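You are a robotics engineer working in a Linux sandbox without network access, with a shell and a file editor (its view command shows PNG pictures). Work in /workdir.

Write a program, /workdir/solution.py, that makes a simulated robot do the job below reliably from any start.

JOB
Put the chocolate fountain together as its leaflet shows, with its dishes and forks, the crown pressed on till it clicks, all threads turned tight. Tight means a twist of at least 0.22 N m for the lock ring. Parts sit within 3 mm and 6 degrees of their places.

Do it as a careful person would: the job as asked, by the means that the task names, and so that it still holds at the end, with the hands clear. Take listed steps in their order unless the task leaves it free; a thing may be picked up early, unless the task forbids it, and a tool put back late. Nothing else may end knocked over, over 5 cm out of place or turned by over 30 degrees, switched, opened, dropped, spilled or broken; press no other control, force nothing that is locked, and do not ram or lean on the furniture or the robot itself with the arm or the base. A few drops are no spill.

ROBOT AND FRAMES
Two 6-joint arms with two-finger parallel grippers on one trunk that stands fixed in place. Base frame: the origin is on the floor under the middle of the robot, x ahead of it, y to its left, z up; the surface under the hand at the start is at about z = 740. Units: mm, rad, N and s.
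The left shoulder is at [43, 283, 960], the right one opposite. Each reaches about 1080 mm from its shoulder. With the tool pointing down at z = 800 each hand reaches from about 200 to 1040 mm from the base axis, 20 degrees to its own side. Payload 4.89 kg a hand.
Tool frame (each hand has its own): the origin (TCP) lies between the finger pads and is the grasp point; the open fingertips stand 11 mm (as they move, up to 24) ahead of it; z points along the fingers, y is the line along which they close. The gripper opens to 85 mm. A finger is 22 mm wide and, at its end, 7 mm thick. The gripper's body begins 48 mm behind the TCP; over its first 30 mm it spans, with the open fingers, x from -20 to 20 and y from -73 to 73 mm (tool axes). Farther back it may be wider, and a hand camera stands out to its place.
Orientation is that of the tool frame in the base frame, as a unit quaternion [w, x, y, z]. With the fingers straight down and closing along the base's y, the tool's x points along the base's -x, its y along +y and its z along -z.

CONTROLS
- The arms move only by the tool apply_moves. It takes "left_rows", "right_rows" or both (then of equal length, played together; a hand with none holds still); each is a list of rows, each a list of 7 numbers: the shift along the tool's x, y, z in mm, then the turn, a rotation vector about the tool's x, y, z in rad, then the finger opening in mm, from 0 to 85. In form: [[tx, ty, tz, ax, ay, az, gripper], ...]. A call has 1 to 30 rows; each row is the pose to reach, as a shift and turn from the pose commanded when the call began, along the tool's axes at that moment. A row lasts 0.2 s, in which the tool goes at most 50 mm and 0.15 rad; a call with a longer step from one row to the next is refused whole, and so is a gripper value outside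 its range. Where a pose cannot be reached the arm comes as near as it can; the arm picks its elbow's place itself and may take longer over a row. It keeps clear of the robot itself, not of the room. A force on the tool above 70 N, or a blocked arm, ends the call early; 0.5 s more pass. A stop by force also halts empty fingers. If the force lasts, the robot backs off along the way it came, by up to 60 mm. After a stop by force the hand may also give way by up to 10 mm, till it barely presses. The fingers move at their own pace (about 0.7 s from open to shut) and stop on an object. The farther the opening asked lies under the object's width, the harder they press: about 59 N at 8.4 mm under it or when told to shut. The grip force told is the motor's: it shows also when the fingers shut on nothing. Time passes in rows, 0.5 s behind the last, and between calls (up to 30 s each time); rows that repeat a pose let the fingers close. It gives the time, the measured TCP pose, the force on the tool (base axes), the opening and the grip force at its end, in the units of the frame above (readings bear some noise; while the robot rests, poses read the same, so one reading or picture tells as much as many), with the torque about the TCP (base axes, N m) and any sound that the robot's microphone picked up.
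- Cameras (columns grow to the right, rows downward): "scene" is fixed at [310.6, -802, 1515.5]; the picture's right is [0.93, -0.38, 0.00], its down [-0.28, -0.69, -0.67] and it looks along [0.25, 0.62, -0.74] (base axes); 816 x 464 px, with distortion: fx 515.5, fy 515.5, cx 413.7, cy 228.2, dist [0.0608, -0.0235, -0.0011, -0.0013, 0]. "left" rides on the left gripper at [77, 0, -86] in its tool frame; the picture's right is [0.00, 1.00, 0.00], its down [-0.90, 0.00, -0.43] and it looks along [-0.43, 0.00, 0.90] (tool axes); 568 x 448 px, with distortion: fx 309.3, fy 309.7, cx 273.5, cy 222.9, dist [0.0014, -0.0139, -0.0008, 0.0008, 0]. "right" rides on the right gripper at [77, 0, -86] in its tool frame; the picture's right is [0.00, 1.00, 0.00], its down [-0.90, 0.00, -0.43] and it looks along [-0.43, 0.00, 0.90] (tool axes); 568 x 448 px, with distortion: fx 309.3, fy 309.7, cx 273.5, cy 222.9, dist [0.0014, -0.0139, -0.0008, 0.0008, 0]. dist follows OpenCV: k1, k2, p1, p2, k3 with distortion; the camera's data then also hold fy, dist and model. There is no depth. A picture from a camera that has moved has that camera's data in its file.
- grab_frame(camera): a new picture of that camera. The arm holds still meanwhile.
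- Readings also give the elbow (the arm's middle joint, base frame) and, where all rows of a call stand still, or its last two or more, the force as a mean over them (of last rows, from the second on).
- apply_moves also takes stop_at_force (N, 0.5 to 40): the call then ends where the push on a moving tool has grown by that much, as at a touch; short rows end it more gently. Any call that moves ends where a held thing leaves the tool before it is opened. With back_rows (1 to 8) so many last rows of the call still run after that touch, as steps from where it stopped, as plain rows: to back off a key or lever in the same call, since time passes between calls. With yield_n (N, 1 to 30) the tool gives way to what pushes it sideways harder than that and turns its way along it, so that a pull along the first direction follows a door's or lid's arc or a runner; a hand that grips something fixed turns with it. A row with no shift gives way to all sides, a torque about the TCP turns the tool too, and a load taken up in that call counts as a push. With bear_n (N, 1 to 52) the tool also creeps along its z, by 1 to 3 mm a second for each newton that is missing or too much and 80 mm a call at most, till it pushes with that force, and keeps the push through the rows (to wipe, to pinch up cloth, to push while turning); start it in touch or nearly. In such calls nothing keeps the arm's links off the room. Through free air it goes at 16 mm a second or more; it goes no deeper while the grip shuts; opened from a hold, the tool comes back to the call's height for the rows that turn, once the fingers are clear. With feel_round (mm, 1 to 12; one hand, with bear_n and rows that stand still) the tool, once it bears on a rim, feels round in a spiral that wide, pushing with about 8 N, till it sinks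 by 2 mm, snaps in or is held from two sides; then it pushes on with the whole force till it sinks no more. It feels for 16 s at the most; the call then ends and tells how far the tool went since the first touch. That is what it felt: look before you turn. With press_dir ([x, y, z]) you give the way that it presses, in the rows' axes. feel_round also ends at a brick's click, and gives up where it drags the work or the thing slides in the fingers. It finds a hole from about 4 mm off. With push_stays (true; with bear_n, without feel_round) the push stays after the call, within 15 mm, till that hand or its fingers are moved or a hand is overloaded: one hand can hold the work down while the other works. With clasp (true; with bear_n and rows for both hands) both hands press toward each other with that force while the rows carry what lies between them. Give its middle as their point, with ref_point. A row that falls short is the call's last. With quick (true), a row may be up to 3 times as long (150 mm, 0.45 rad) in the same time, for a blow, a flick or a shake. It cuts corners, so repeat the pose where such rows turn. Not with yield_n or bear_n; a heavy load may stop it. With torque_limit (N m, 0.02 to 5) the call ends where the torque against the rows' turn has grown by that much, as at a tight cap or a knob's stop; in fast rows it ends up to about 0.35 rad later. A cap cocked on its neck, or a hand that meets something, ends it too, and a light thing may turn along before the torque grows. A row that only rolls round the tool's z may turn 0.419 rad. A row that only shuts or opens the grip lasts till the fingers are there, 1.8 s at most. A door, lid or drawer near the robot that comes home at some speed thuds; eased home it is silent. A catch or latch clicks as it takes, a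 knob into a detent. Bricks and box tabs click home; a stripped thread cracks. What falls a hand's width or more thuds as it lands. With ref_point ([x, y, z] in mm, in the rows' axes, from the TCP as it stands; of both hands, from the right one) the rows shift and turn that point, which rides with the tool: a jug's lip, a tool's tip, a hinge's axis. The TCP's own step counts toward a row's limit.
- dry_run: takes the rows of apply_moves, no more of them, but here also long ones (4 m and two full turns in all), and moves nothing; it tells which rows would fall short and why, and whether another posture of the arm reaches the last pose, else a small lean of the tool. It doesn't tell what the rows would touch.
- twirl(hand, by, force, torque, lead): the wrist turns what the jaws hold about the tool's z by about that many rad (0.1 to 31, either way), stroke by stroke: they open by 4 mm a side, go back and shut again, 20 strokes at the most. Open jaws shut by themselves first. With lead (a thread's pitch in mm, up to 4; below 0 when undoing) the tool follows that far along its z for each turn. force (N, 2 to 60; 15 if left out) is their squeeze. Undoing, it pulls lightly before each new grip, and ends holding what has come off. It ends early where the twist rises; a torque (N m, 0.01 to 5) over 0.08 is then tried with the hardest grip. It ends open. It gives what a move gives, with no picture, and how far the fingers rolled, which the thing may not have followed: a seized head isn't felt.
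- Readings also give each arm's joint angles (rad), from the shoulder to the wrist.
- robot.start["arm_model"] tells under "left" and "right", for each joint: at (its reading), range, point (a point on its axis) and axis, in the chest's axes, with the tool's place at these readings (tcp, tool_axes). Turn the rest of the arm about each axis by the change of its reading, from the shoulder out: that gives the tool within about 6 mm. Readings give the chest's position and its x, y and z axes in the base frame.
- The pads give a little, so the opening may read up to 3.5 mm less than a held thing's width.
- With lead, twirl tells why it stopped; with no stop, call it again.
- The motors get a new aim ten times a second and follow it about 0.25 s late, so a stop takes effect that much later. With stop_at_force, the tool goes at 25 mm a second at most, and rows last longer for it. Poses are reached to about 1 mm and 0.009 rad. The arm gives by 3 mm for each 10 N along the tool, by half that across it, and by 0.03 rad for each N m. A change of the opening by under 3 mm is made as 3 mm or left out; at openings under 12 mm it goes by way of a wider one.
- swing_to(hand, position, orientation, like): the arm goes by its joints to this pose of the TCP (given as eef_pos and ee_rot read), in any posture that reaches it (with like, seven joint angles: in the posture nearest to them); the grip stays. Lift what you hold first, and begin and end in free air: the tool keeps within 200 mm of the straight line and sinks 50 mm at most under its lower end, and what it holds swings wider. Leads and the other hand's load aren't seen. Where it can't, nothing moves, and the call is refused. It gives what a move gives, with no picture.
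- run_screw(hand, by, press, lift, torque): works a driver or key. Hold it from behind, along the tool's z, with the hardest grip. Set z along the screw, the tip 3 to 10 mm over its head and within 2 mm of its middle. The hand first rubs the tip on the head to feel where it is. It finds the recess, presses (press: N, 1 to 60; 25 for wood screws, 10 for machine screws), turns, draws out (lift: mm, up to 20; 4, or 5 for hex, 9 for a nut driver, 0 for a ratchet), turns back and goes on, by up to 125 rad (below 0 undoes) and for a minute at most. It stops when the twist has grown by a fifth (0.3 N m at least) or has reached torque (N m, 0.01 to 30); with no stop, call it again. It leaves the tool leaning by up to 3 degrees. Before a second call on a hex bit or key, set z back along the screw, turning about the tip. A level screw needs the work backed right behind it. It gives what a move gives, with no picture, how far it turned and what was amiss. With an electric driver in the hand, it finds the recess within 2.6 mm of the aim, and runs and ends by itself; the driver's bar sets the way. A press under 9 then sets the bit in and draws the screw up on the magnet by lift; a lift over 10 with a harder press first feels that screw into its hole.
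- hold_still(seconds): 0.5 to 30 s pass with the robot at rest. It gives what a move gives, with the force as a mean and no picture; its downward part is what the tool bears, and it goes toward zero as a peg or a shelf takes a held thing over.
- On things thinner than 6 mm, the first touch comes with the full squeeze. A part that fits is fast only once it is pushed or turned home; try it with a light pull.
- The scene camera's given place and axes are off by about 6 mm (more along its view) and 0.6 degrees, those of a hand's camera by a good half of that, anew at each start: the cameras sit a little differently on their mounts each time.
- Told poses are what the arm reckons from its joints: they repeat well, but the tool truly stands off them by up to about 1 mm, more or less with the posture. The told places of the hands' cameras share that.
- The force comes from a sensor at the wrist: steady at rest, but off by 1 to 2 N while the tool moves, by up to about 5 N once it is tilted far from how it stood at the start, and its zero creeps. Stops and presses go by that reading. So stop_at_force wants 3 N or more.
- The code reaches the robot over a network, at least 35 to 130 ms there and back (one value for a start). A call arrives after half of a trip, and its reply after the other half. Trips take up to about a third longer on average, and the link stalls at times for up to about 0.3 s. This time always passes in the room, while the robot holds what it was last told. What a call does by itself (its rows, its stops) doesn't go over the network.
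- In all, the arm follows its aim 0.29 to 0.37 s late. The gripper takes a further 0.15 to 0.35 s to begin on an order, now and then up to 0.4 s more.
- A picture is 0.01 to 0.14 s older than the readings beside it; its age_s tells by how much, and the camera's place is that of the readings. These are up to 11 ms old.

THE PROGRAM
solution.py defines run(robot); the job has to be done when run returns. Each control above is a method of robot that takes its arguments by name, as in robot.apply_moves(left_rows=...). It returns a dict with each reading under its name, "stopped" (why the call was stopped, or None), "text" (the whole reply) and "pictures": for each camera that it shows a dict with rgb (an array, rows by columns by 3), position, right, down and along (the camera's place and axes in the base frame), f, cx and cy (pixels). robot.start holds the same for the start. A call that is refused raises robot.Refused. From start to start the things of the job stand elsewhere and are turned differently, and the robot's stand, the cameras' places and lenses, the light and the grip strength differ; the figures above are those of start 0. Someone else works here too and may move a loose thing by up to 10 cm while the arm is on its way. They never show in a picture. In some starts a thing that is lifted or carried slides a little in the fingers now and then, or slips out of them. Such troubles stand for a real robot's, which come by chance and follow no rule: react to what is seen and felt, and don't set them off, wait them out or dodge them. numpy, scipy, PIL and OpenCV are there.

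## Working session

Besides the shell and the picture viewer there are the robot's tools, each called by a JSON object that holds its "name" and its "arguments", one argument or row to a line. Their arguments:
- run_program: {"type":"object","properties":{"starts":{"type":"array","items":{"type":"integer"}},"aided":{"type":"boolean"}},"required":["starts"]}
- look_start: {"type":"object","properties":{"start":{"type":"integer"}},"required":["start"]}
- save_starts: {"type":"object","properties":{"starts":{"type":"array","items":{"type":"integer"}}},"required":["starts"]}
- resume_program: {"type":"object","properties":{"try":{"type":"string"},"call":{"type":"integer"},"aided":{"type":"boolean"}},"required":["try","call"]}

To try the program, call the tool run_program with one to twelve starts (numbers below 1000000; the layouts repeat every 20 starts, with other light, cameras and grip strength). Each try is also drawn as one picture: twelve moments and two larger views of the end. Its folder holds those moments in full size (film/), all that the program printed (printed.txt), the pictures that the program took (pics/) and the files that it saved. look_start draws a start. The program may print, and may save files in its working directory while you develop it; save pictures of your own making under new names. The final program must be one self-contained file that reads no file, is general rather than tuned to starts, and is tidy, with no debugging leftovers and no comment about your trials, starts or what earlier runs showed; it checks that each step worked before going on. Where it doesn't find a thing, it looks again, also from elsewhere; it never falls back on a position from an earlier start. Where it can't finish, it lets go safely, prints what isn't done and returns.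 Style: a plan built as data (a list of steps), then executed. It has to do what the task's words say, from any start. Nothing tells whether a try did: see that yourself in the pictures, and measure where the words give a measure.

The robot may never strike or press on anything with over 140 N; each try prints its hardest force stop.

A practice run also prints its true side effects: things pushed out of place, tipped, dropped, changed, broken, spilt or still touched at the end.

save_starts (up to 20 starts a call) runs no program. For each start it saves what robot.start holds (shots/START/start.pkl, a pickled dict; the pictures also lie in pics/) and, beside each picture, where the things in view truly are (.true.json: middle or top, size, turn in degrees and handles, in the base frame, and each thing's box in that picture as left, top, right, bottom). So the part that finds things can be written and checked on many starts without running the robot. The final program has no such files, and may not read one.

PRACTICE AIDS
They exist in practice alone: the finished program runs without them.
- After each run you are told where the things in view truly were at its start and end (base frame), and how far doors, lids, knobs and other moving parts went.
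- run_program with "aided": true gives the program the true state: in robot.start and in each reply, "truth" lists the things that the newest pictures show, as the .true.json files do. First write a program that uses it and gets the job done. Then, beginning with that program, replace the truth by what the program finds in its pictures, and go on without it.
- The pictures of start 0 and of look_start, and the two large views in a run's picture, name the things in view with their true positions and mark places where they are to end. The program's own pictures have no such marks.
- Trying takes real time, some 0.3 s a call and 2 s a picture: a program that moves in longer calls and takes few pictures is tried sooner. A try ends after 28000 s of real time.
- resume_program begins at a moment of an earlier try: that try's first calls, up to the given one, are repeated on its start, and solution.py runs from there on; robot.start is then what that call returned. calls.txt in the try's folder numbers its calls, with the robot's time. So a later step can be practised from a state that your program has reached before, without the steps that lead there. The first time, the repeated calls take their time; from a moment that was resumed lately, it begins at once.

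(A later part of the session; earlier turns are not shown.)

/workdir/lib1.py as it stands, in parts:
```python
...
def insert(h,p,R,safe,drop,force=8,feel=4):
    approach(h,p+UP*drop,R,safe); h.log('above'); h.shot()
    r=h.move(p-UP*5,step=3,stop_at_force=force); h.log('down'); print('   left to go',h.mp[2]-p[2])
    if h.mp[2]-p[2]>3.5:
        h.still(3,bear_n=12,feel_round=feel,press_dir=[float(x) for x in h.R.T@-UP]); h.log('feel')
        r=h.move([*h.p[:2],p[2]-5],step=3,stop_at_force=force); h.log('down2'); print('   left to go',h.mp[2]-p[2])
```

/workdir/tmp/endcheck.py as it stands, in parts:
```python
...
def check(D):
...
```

{"name": "run_program", "arguments": {
  "starts": [390,391,392,393,394,395,396,397,398,399]
}}

```text
start 390: the program ran to its end; ended at 608 s after 259 calls; force stops 0; side effects: none; picture: runs/036_start390/film.png
truly, at the start (base frame, mm): fountain base middle [566.0, -103.0, 794.0], turned -89.0 degrees; dip dish middle [348.0, -206.0, 757.0], turned 18.0 degrees; dip dish middle [603.0, -481.0, 757.0], turned 175.0 degrees; steel basin middle [548.0, 113.0, 756.0], turned -87.0 degrees; plastic auger middle [671.0, 47.0, 797.0], turned -91.0 degrees; steel tower middle [724.0, -111.0, 806.0], turned -103.0 degrees; large tier middle [811.0, 108.0, 757.0], turned -21.0 degrees; medium tier middle [706.0, -317.0, 756.0], turned -81.0 degrees; small tier middle [708.0, -472.0, 755.0], turned -94.0 degrees; dipping fork middle [398.0, -343.0, 746.0], turned 165.0 degrees; dipping fork middle [504.0, -389.0, 746.0], turned 169.0 degrees; dipping fork middle [565.0, -365.0, 746.0], turned 179.0 degrees; dipping fork middle [612.0, -308.0, 746.0], turned -166.0 degrees; lock ring middle [498.0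, -567.0, 747.0], turned 166.0 degrees; fountain crown middle [689.0, -608.0, 752.0], turned -41.0 degrees; short red candle middle [546.0, 266.0, 771.0], turned -90.0 degrees
truly, at the end (base frame, mm): fountain base middle [566.0, -104.0, 794.0], turned -88.0 degrees; dip dish middle [501.0, -189.0, 773.0], turned 48.0 degrees; dip dish middle [496.0, -22.0, 773.0], turned 160.0 degrees; steel basin middle [565.0, -104.0, 818.0], turned -89.0 degrees; plastic auger middle [566.0, -104.0, 891.0], turned -91.0 degrees; steel tower middle [567.0, -104.0, 885.0], turned -102.0 degrees; large tier middle [566.0, -104.0, 858.0], turned -21.0 degrees; medium tier middle [567.0, -104.0, 889.0], turned -67.0 degrees; small tier middle [567.0, -103.0, 918.0], turned -78.0 degrees; dipping fork middle [607.0, -197.0, 834.0], turned 29.0 degrees; dipping fork middle [601.0, -8.0, 834.0], turned -28.0 degrees; dipping fork middle [648.0, -196.0, 834.0], turned 28.0 degrees; dipping fork middle [643.0, -7.0, 834.0], turned -17.0 degrees; lock ring middle [566.0, -104.0, 812.0], turned 158.0 degrees; fountain crown middle [567.0, -104.0, 953.0], turned -42.0 degrees
done: find the base and the parts
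done: dish 1 into its well
done: dish 2 into its well
done: basin over the boss
done: lock ring onto the boss
done: lock ring turned tight
done: auger onto the drive pin
done: tower over the auger
done: large tier onto the tower
done: medium tier onto the tower
done: small tier onto the tower
done: crown onto the tower
done: crown pressed till it clicks
done: fork 1 into its holder
done: fork 2 into its holder
done: fork 3 into its holder
done: fork 4 into its holder
done: all looked over
done: hands clear

start 391: the program ran to its end; ended at 623 s after 261 calls; force stops 0; side effects: none; picture: runs/036_start391/film.png
truly, at the start (base frame, mm): fountain base middle [601.0, -105.0, 794.0], turned -178.0 degrees; dip dish middle [750.0, -604.0, 757.0], turned 176.0 degrees; dip dish middle [474.0, -341.0, 757.0], turned -161.0 degrees; steel basin middle [604.0, 137.0, 756.0], turned -110.0 degrees; plastic auger middle [800.0, 17.0, 797.0], turned -104.0 degrees; steel tower middle [803.0, -128.0, 806.0], turned -119.0 degrees; large tier middle [803.0, 156.0, 757.0], turned 109.0 degrees; medium tier middle [801.0, -270.0, 756.0], turned -84.0 degrees; small tier middle [548.0, -548.0, 755.0], turned 140.0 degrees; dipping fork middle [547.0, -320.0, 746.0], turned 178.0 degrees; dipping fork middle [615.0, -327.0, 746.0], turned -175.0 degrees; dipping fork middle [661.0, -330.0, 746.0], turned -179.0 degrees; dipping fork middle [720.0, -340.0, 746.0], turned 177.0 degrees; lock ring middle [768.0, -475.0, 747.0], turned -17.0 degrees; fountain crown middle [865.0, -471.0, 752.0], turned -33.0 degrees; candle cup middle [578.0, 283.0, 753.0], turned 0.0 degrees
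truly, at the end (base frame, mm): fountain base middle [600.0, -105.0, 794.0], turned -178.0 degrees; dip dish middle [515.0, -40.0, 773.0], turned 176.0 degrees; dip dish middle [681.0, -34.0, 773.0], turned -116.0 degrees; steel basin middle [601.0, -104.0, 818.0], turned -105.0 degrees; plastic auger middle [600.0, -105.0, 891.0], turned -103.0 degrees; steel tower middle [600.0, -106.0, 885.0], turned -119.0 degrees; large tier middle [600.0, -105.0, 858.0], turned 109.0 degrees; medium tier middle [600.0, -106.0, 889.0], turned -54.0 degrees; small tier middle [600.0, -106.0, 918.0], turned 140.0 degrees; dipping fork middle [697.0, -182.0, 834.0], turned 42.0 degrees; dipping fork middle [508.0, -188.0, 834.0], turned -11.0 degrees; dipping fork middle [507.0, -146.0, 834.0], turned -30.0 degrees; dipping fork middle [696.0, -140.0, 834.0], turned -109.0 degrees; lock ring middle [600.0, -105.0, 812.0], turned -76.0 degrees; fountain crown middle [600.0, -106.0, 953.0], turned -33.0 degrees
done: find the base and the parts
done: dish 1 into its well
done: dish 2 into its well
done: basin over the boss
done: lock ring onto the boss
done: lock ring turned tight
done: auger onto the drive pin
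done: tower over the auger
done: large tier onto the tower
done: medium tier onto the tower
done: small tier onto the tower
done: crown onto the tower
done: crown pressed till it clicks
done: fork 1 into its holder
done: fork 2 into its holder
done: fork 3 into its holder
done: fork 4 into its holder
done: all looked over
done: hands clear

start 392: the program ran to its end; ended at 712 s after 289 calls; force stops 0; side effects: none; picture: runs/036_start392/film.png
truly, at the start (base frame, mm): fountain base middle [688.0, 32.0, 794.0], turned -80.0 degrees; dip dish middle [634.0, -479.0, 757.0], turned 97.0 degrees; dip dish middle [701.0, -393.0, 757.0], turned 25.0 degrees; steel basin middle [720.0, 272.0, 756.0], turned -89.0 degrees; plastic auger middle [856.0, 191.0, 797.0], turned -87.0 degrees; steel tower middle [844.0, 254.0, 806.0], turned -106.0 degrees; large tier middle [964.0, 271.0, 757.0], turned -21.0 degrees; medium tier middle [812.0, -413.0, 756.0], turned -16.0 degrees; small tier middle [876.0, -8.0, 755.0], turned 78.0 degrees; dipping fork middle [627.0, -250.0, 746.0], turned 172.0 degrees; dipping fork middle [669.0, -244.0, 746.0], turned -179.0 degrees; dipping fork middle [845.0, -141.0, 746.0], turned 175.0 degrees; dipping fork middle [731.0, -232.0, 746.0], turned 165.0 degrees; lock ring middle [557.0, -157.0, 747.0], turned -129.0 degrees; fountain crown middle [972.0, -367.0, 752.0], turned -158.0 degrees; candle cup middle [628.0, 383.0, 753.0], turned 0.0 degrees
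truly, at the end (base frame, mm): fountain base middle [687.0, 32.0, 794.0], turned -80.0 degrees; dip dish middle [635.0, -62.0, 773.0], turned -173.0 degrees; dip dish middle [605.0, 102.0, 773.0], turned 13.0 degrees; steel basin middle [686.0, 33.0, 818.0], turned -89.0 degrees; plastic auger middle [687.0, 33.0, 891.0], turned -88.0 degrees; steel tower middle [686.0, 32.0, 885.0], turned -106.0 degrees; large tier middle [686.0, 33.0, 858.0], turned -20.0 degrees; medium tier middle [686.0, 33.0, 889.0], turned -3.0 degrees; small tier middle [686.0, 32.0, 918.0], turned 75.0 degrees; dipping fork middle [707.0, 131.0, 834.0], turned -25.0 degrees; dipping fork middle [782.0, -47.0, 834.0], turned 29.0 degrees; dipping fork middle [749.0, 139.0, 834.0], turned -22.0 degrees; dipping fork middle [740.0, -54.0, 834.0], turned 43.0 degrees; lock ring middle [687.0, 32.0, 812.0], turned -166.0 degrees; fountain crown middle [686.0, 32.0, 953.0], turned -161.0 degrees
done: find the base and the parts
  the dish slipped out of the fingers
done: dish 1 into its well
done: dish 2 into its well
done: basin over the boss
done: lock ring onto the boss
done: lock ring turned tight
done: auger onto the drive pin
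done: tower over the auger
done: large tier onto the tower
  the medium tier slipped out of the fingers
done: medium tier onto the tower
done: small tier onto the tower
done: crown onto the tower
done: crown pressed till it clicks
done: fork 1 into its holder
done: fork 2 into its holder
done: fork 3 into its holder
done: fork 4 into its holder
done: all looked over
done: hands clear

start 393: the program ran to its end; ended at 737 s after 301 calls; force stops 0; side effects: none; picture: runs/036_start393/film.png
truly, at the start (base frame, mm): fountain base middle [484.0, 77.0, 794.0], turned -16.0 degrees; dip dish middle [740.0, 13.0, 757.0], turned -174.0 degrees; dip dish middle [482.0, -369.0, 757.0], turned -72.0 degrees; steel basin middle [547.0, 313.0, 756.0], turned -89.0 degrees; plastic auger middle [678.0, 272.0, 797.0], turned -66.0 degrees; steel tower middle [671.0, 337.0, 806.0], turned -17.0 degrees; large tier middle [884.0, 292.0, 757.0], turned -7.0 degrees; medium tier middle [718.0, -179.0, 756.0], turned -177.0 degrees; small tier middle [719.0, -424.0, 755.0], turned -100.0 degrees; dipping fork middle [415.0, -153.0, 746.0], turned -173.0 degrees; dipping fork middle [539.0, -197.0, 746.0], turned -180.0 degrees; dipping fork middle [576.0, -161.0, 746.0], turned -173.0 degrees; dipping fork middle [620.0, -169.0, 746.0], turned -174.0 degrees; lock ring middle [616.0, -285.0, 747.0], turned -155.0 degrees; fountain crown middle [767.0, -319.0, 752.0], turned -26.0 degrees; short red candle middle [546.0, 466.0, 771.0], turned -90.0 degrees
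truly, at the end (base frame, mm): fountain base middle [484.0, 77.0, 794.0], turned -16.0 degrees; dip dish middle [545.0, -11.0, 773.0], turned -99.0 degrees; dip dish middle [385.0, 35.0, 773.0], turned -42.0 degrees; steel basin middle [484.0, 76.0, 818.0], turned -90.0 degrees; plastic auger middle [484.0, 77.0, 891.0], turned -45.0 degrees; steel tower middle [483.0, 77.0, 885.0], turned -30.0 degrees; large tier middle [484.0, 77.0, 858.0], turned -12.0 degrees; medium tier middle [484.0, 77.0, 889.0], turned -174.0 degrees; small tier middle [483.0, 76.0, 918.0], turned -88.0 degrees; dipping fork middle [403.0, 139.0, 834.0], turned 35.0 degrees; dipping fork middle [415.0, 179.0, 834.0], turned 44.0 degrees; dipping fork middle [596.0, 128.0, 834.0], turned -55.0 degrees; dipping fork middle [585.0, 87.0, 834.0], turned 98.0 degrees; lock ring middle [484.0, 77.0, 812.0], turned -167.0 degrees; fountain crown middle [483.0, 77.0, 953.0], turned -83.0 degrees
done: find the base and the parts
done: dish 1 into its well
done: dish 2 into its well
done: basin over the boss
done: lock ring onto the boss
done: lock ring turned tight
  the auger slipped out of the fingers
done: auger onto the drive pin
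done: tower over the auger
done: large tier onto the tower
done: medium tier onto the tower
done: small tier onto the tower
  the crown slipped out of the fingers
done: crown onto the tower
done: crown pressed till it clicks
  the fork is not where it was
done: fork 1 into its holder
done: fork 2 into its holder
done: fork 3 into its holder
done: fork 4 into its holder
done: all looked over
done: hands clear

start 394: the program ran to its end; ended at 695 s after 280 calls; force stops 0; side effects: none; picture: runs/036_start394/film.png
truly, at the start (base frame, mm): fountain base middle [651.0, 13.0, 794.0], turned -98.0 degrees; dip dish middle [804.0, -302.0, 757.0], turned -73.0 degrees; dip dish middle [586.0, -454.0, 757.0], turned -30.0 degrees; steel basin middle [601.0, 248.0, 756.0], turned -89.0 degrees; plastic auger middle [758.0, 231.0, 797.0], turned -52.0 degrees; steel tower middle [839.0, 211.0, 806.0], turned 39.0 degrees; large tier middle [866.0, 318.0, 757.0], turned -90.0 degrees; medium tier middle [402.0, -171.0, 756.0], turned 22.0 degrees; small tier middle [810.0, -186.0, 755.0], turned -16.0 degrees; dipping fork middle [524.0, -207.0, 746.0], turned 154.0 degrees; dipping fork middle [621.0, -215.0, 746.0], turned 167.0 degrees; dipping fork middle [679.0, -221.0, 746.0], turned 178.0 degrees; dipping fork middle [728.0, -217.0, 746.0], turned 169.0 degrees; lock ring middle [773.0, -410.0, 747.0], turned -80.0 degrees; fountain crown middle [908.0, -380.0, 752.0], turned -16.0 degrees; candle cup middle [578.0, 383.0, 753.0], turned 0.0 degrees
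truly, at the end (base frame, mm): fountain base middle [651.0, 13.0, 794.0], turned -98.0 degrees; dip dish middle [571.0, -60.0, 773.0], turned -43.0 degrees; dip dish middle [595.0, 104.0, 773.0], turned -47.0 degrees; steel basin middle [651.0, 13.0, 818.0], turned -90.0 degrees; plastic auger middle [650.0, 13.0, 891.0], turned -52.0 degrees; steel tower middle [651.0, 13.0, 885.0], turned 39.0 degrees; large tier middle [651.0, 13.0, 858.0], turned -89.0 degrees; medium tier middle [650.0, 12.0, 889.0], turned 82.0 degrees; small tier middle [651.0, 12.0, 918.0], turned -16.0 degrees; dipping fork middle [701.0, 100.0, 834.0], turned -43.0 degrees; dipping fork middle [675.0, -86.0, 834.0], turned 27.0 degrees; dipping fork middle [716.0, -92.0, 834.0], turned 17.0 degrees; lock ring middle [651.0, 13.0, 812.0], turned -78.0 degrees; fountain crown middle [651.0, 13.0, 953.0], turned -16.0 degrees
done: find the base and the parts
  the dish is not where it was
done: dish 1 into its well
done: dish 2 into its well
done: basin over the boss
done: lock ring onto the boss
done: lock ring turned tight
done: auger onto the drive pin
done: tower over the auger
done: large tier onto the tower
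done: medium tier onto the tower
done: small tier onto the tower
done: crown onto the tower
done: crown pressed till it clicks
done: fork 1 into its holder
done: fork 2 into its holder
done: fork 3 into its holder
done: fork 4 into its holder
done: all looked over
done: hands clear

start 395: the program ran to its end; ended at 695 s after 284 calls; force stops 0; side effects: none; picture: runs/036_start395/film.png
truly, at the start (base frame, mm): fountain base middle [455.0, 20.0, 794.0], turned 5.0 degrees; dip dish middle [458.0, -427.0, 757.0], turned -178.0 degrees; dip dish middle [629.0, -365.0, 757.0], turned 89.0 degrees; steel basin middle [528.0, 256.0, 756.0], turned -15.0 degrees; plastic auger middle [732.0, 190.0, 797.0], turned -61.0 degrees; steel tower middle [716.0, -7.0, 806.0], turned -44.0 degrees; large tier middle [840.0, 289.0, 757.0], turned 68.0 degrees; medium tier middle [710.0, -177.0, 756.0], turned -102.0 degrees; small tier middle [717.0, -294.0, 755.0], turned -89.0 degrees; dipping fork middle [466.0, -232.0, 746.0], turned -177.0 degrees; dipping fork middle [521.0, -242.0, 746.0], turned 179.0 degrees; dipping fork middle [576.0, -189.0, 746.0], turned -178.0 degrees; dipping fork middle [616.0, -197.0, 746.0], turned -172.0 degrees; lock ring middle [557.0, -455.0, 747.0], turned -135.0 degrees; fountain crown middle [907.0, -325.0, 752.0], turned -89.0 degrees; short red candle middle [546.0, 416.0, 771.0], turned -90.0 degrees
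truly, at the end (base frame, mm): fountain base middle [548.0, 21.0, 794.0], turned 3.0 degrees; dip dish middle [635.0, -42.0, 773.0], turned -179.0 degrees; dip dish middle [468.0, -52.0, 773.0], turned 149.0 degrees; steel basin middle [547.0, 21.0, 818.0], turned -16.0 degrees; plastic auger middle [547.0, 21.0, 891.0], turned -61.0 degrees; steel tower middle [547.0, 21.0, 885.0], turned -44.0 degrees; large tier middle [547.0, 21.0, 858.0], turned 69.0 degrees; medium tier middle [547.0, 21.0, 889.0], turned -72.0 degrees; small tier middle [548.0, 21.0, 918.0], turned -89.0 degrees; dipping fork middle [451.0, 53.0, 834.0], turned 32.0 degrees; dipping fork middle [449.0, 95.0, 834.0], turned 27.0 degrees; dipping fork middle [639.0, 64.0, 834.0], turned 121.0 degrees; dipping fork middle [636.0, 107.0, 834.0], turned -38.0 degrees; lock ring middle [548.0, 21.0, 812.0], turned -110.0 degrees; fountain crown middle [547.0, 21.0, 953.0], turned -89.0 degrees
done: find the base and the parts
  the fountain is not where it was
done: dish 1 into its well
done: dish 2 into its well
done: basin over the boss
done: lock ring onto the boss
done: lock ring turned tight
done: auger onto the drive pin
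done: tower over the auger
done: large tier onto the tower
done: medium tier onto the tower
done: small tier onto the tower
done: crown onto the tower
done: crown pressed till it clicks
done: fork 1 into its holder
done: fork 2 into its holder
done: fork 3 into its holder
done: fork 4 into its holder
done: all looked over
done: hands clear

start 396: the program ran to its end; ended at 624 s after 269 calls; force stops 0; side effects: none; picture: runs/036_start396/film.png
truly, at the start (base frame, mm): fountain base middle [541.0, -75.0, 794.0], turned -92.0 degrees; dip dish middle [448.0, -425.0, 757.0], turned 79.0 degrees; dip dish middle [341.0, -173.0, 757.0], turned 143.0 degrees; steel basin middle [617.0, 175.0, 756.0], turned -96.0 degrees; plastic auger middle [735.0, 42.0, 797.0], turned -69.0 degrees; steel tower middle [740.0, -54.0, 806.0], turned 39.0 degrees; large tier middle [846.0, 188.0, 757.0], turned -88.0 degrees; medium tier middle [719.0, -307.0, 756.0], turned -86.0 degrees; small tier middle [656.0, -568.0, 755.0], turned 57.0 degrees; dipping fork middle [429.0, -309.0, 746.0], turned -162.0 degrees; dipping fork middle [496.0, -304.0, 746.0], turned 164.0 degrees; dipping fork middle [577.0, -285.0, 746.0], turned -172.0 degrees; dipping fork middle [631.0, -321.0, 746.0], turned 170.0 degrees; lock ring middle [616.0, -460.0, 747.0], turned 54.0 degrees; fountain crown middle [715.0, -430.0, 752.0], turned 119.0 degrees; short red candle middle [546.0, 316.0, 771.0], turned -90.0 degrees
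truly, at the end (base frame, mm): fountain base middle [541.0, -76.0, 794.0], turned -92.0 degrees; dip dish middle [476.0, 9.0, 773.0], turned 63.0 degrees; dip dish middle [471.0, -157.0, 773.0], turned 159.0 degrees; steel basin middle [541.0, -75.0, 818.0], turned -90.0 degrees; plastic auger middle [541.0, -76.0, 891.0], turned -69.0 degrees; steel tower middle [541.0, -76.0, 885.0], turned 39.0 degrees; large tier middle [541.0, -76.0, 858.0], turned -88.0 degrees; medium tier middle [541.0, -75.0, 889.0], turned -56.0 degrees; small tier middle [542.0, -75.0, 918.0], turned 57.0 degrees; dipping fork middle [576.0, -171.0, 834.0], turned 32.0 degrees; dipping fork middle [618.0, -172.0, 834.0], turned 28.0 degrees; dipping fork middle [582.0, 18.0, 834.0], turned -23.0 degrees; dipping fork middle [624.0, 17.0, 834.0], turned -41.0 degrees; fountain crown middle [541.0, -76.0, 953.0], turned 120.0 degrees
done: find the base and the parts
done: dish 1 into its well
done: dish 2 into its well
done: basin over the boss
done: lock ring onto the boss
done: lock ring turned tight
done: auger onto the drive pin
done: tower over the auger
done: large tier onto the tower
done: medium tier onto the tower
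done: small tier onto the tower
done: crown onto the tower
done: crown pressed till it clicks
done: fork 1 into its holder
done: fork 2 into its holder
done: fork 3 into its holder
done: fork 4 into its holder
done: all looked over
done: hands clear

start 397: the program ran to its end; ended at 701 s after 300 calls; force stops 0; side effects: none; picture: runs/036_start397/film.png
truly, at the start (base frame, mm): fountain base middle [457.0, 12.0, 794.0], turned -96.0 degrees; dip dish middle [610.0, -479.0, 757.0], turned 155.0 degrees; dip dish middle [435.0, -376.0, 757.0], turned -105.0 degrees; steel basin middle [603.0, 278.0, 756.0], turned -101.0 degrees; plastic auger middle [655.0, 86.0, 797.0], turned -70.0 degrees; steel tower middle [716.0, -51.0, 806.0], turned 177.0 degrees; large tier middle [848.0, 262.0, 757.0], turned -17.0 degrees; medium tier middle [738.0, -182.0, 756.0], turned -91.0 degrees; small tier middle [690.0, -293.0, 755.0], turned -98.0 degrees; dipping fork middle [391.0, -209.0, 746.0], turned 160.0 degrees; dipping fork middle [462.0, -221.0, 746.0], turned 178.0 degrees; dipping fork middle [498.0, -222.0, 746.0], turned -179.0 degrees; dipping fork middle [577.0, -254.0, 746.0], turned 168.0 degrees; lock ring middle [823.0, -377.0, 747.0], turned 42.0 degrees; fountain crown middle [766.0, -463.0, 752.0], turned -102.0 degrees; wooden fan middle [683.0, 495.0, 753.0], turned -80.0 degrees
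truly, at the end (base frame, mm): fountain base middle [457.0, 11.0, 794.0], turned -96.0 degrees; dip dish middle [398.0, 101.0, 773.0], turned 148.0 degrees; dip dish middle [380.0, -65.0, 773.0], turned -60.0 degrees; steel basin middle [456.0, 11.0, 818.0], turned -98.0 degrees; plastic auger middle [457.0, 11.0, 891.0], turned -73.0 degrees; steel tower middle [457.0, 11.0, 885.0], turned 178.0 degrees; large tier middle [456.0, 11.0, 858.0], turned -32.0 degrees; medium tier middle [457.0, 11.0, 889.0], turned -91.0 degrees; small tier middle [456.0, 11.0, 918.0], turned -99.0 degrees; dipping fork middle [484.0, -87.0, 834.0], turned 23.0 degrees; dipping fork middle [526.0, -91.0, 834.0], turned 26.0 degrees; dipping fork middle [505.0, 101.0, 834.0], turned -61.0 degrees; dipping fork middle [546.0, 97.0, 834.0], turned 146.0 degrees; lock ring middle [457.0, 11.0, 812.0], turned 71.0 degrees; fountain crown middle [457.0, 11.0, 953.0], turned -102.0 degrees
done: find the base and the parts
done: dish 1 into its well
done: dish 2 into its well
done: basin over the boss
  the lock ring is not where it was
done: lock ring onto the boss
done: lock ring turned tight
done: auger onto the drive pin
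done: tower over the auger
done: large tier onto the tower
done: medium tier onto the tower
done: small tier onto the tower
done: crown onto the tower
done: crown pressed till it clicks
  the fork slipped out of the fingers
done: fork 1 into its holder
done: fork 2 into its holder
done: fork 3 into its holder
  the fork has to be set down and taken anew
done: fork 4 into its holder
done: all looked over
done: hands clear

start 398: the program ran to its end; ended at 634 s after 261 calls; force stops 0; side effects: none; picture: runs/036_start398/film.png
truly, at the start (base frame, mm): fountain base middle [618.0, 16.0, 794.0], turned -99.0 degrees; dip dish middle [536.0, -346.0, 757.0], turned 126.0 degrees; dip dish middle [555.0, -457.0, 757.0], turned 18.0 degrees; steel basin middle [539.0, 257.0, 756.0], turned 2.0 degrees; plastic auger middle [729.0, 222.0, 797.0], turned -59.0 degrees; steel tower middle [747.0, 308.0, 806.0], turned -165.0 degrees; large tier middle [857.0, 300.0, 757.0], turned 86.0 degrees; medium tier middle [744.0, -227.0, 756.0], turned -91.0 degrees; small tier middle [826.0, -347.0, 755.0], turned -60.0 degrees; dipping fork middle [473.0, -205.0, 746.0], turned 178.0 degrees; dipping fork middle [538.0, -209.0, 746.0], turned 161.0 degrees; dipping fork middle [606.0, -241.0, 746.0], turned -180.0 degrees; dipping fork middle [656.0, -248.0, 746.0], turned 171.0 degrees; lock ring middle [349.0, -156.0, 747.0], turned -158.0 degrees; fountain crown middle [720.0, -492.0, 752.0], turned 17.0 degrees; short red candle middle [596.0, 416.0, 771.0], turned -90.0 degrees
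truly, at the end (base frame, mm): fountain base middle [618.0, 16.0, 794.0], turned -99.0 degrees; dip dish middle [538.0, -56.0, 773.0], turned 156.0 degrees; dip dish middle [563.0, 108.0, 773.0], turned -2.0 degrees; steel basin middle [617.0, 16.0, 818.0], turned 8.0 degrees; plastic auger middle [618.0, 16.0, 891.0], turned -59.0 degrees; steel tower middle [617.0, 16.0, 885.0], turned -165.0 degrees; large tier middle [617.0, 17.0, 858.0], turned 82.0 degrees; medium tier middle [617.0, 17.0, 889.0], turned -75.0 degrees; small tier middle [618.0, 16.0, 918.0], turned -59.0 degrees; dipping fork middle [669.0, 103.0, 834.0], turned -33.0 degrees; dipping fork middle [712.0, 96.0, 834.0], turned 114.0 degrees; dipping fork middle [682.0, -90.0, 834.0], turned 14.0 degrees; dipping fork middle [640.0, -83.0, 834.0], turned 20.0 degrees; lock ring middle [618.0, 16.0, 812.0], turned -169.0 degrees; fountain crown middle [617.0, 16.0, 953.0], turned 17.0 degrees
done: find the base and the parts
done: dish 1 into its well
done: dish 2 into its well
done: basin over the boss
done: lock ring onto the boss
done: lock ring turned tight
done: auger onto the drive pin
done: tower over the auger
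done: large tier onto the tower
done: medium tier onto the tower
done: small tier onto the tower
done: crown onto the tower
done: crown pressed till it clicks
done: fork 1 into its holder
done: fork 2 into its holder
done: fork 3 into its holder
done: fork 4 into its holder
done: all looked over
done: hands clear

start 399: the program ran to its end; ended at 650 s after 271 calls; force stops 0; side effects: none; picture: runs/036_start399/film.png
truly, at the start (base frame, mm): fountain base middle [650.0, 30.0, 794.0], turned -89.0 degrees; dip dish middle [452.0, -112.0, 757.0], turned -6.0 degrees; dip dish middle [504.0, -441.0, 757.0], turned -130.0 degrees; steel basin middle [671.0, 250.0, 756.0], turned -84.0 degrees; plastic auger middle [855.0, 105.0, 797.0], turned -128.0 degrees; steel tower middle [814.0, -11.0, 806.0], turned -132.0 degrees; large tier middle [923.0, 250.0, 757.0], turned 100.0 degrees; medium tier middle [811.0, -154.0, 756.0], turned -90.0 degrees; small tier middle [937.0, -462.0, 755.0], turned -129.0 degrees; dipping fork middle [542.0, -218.0, 746.0], turned -154.0 degrees; dipping fork middle [618.0, -176.0, 746.0], turned 167.0 degrees; dipping fork middle [677.0, -174.0, 746.0], turned 173.0 degrees; dipping fork middle [728.0, -206.0, 746.0], turned -172.0 degrees; lock ring middle [669.0, -502.0, 747.0], turned 118.0 degrees; fountain crown middle [793.0, -273.0, 752.0], turned -44.0 degrees; short red candle middle [646.0, 416.0, 771.0], turned -90.0 degrees
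truly, at the end (base frame, mm): fountain base middle [650.0, 30.0, 794.0], turned -89.0 degrees; dip dish middle [583.0, -53.0, 773.0], turned 9.0 degrees; dip dish middle [581.0, 111.0, 773.0], turned -145.0 degrees; steel basin middle [650.0, 31.0, 818.0], turned -77.0 degrees; plastic auger middle [650.0, 30.0, 891.0], turned -129.0 degrees; steel tower middle [650.0, 31.0, 885.0], turned -132.0 degrees; large tier middle [650.0, 31.0, 858.0], turned 82.0 degrees; medium tier middle [650.0, 31.0, 889.0], turned -90.0 degrees; small tier middle [650.0, 31.0, 918.0], turned -128.0 degrees; dipping fork middle [689.0, -64.0, 834.0], turned 31.0 degrees; dipping fork middle [731.0, -63.0, 834.0], turned 22.0 degrees; dipping fork middle [687.0, 125.0, 834.0], turned -24.0 degrees; lock ring middle [650.0, 30.0, 812.0], turned -163.0 degrees; fountain crown middle [650.0, 31.0, 953.0], turned -44.0 degrees
done: find the base and the parts
done: dish 1 into its well
done: dish 2 into its well
done: basin over the boss
done: lock ring onto the boss
done: lock ring turned tight
done: auger onto the drive pin
done: tower over the auger
  the large tier is not where it was
done: large tier onto the tower
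done: medium tier onto the tower
done: small tier onto the tower
done: crown onto the tower
done: crown pressed till it clicks
done: fork 1 into its holder
done: fork 2 into its holder
done: fork 3 into its holder
done: fork 4 into its holder
done: all looked over
done: hands clear
```

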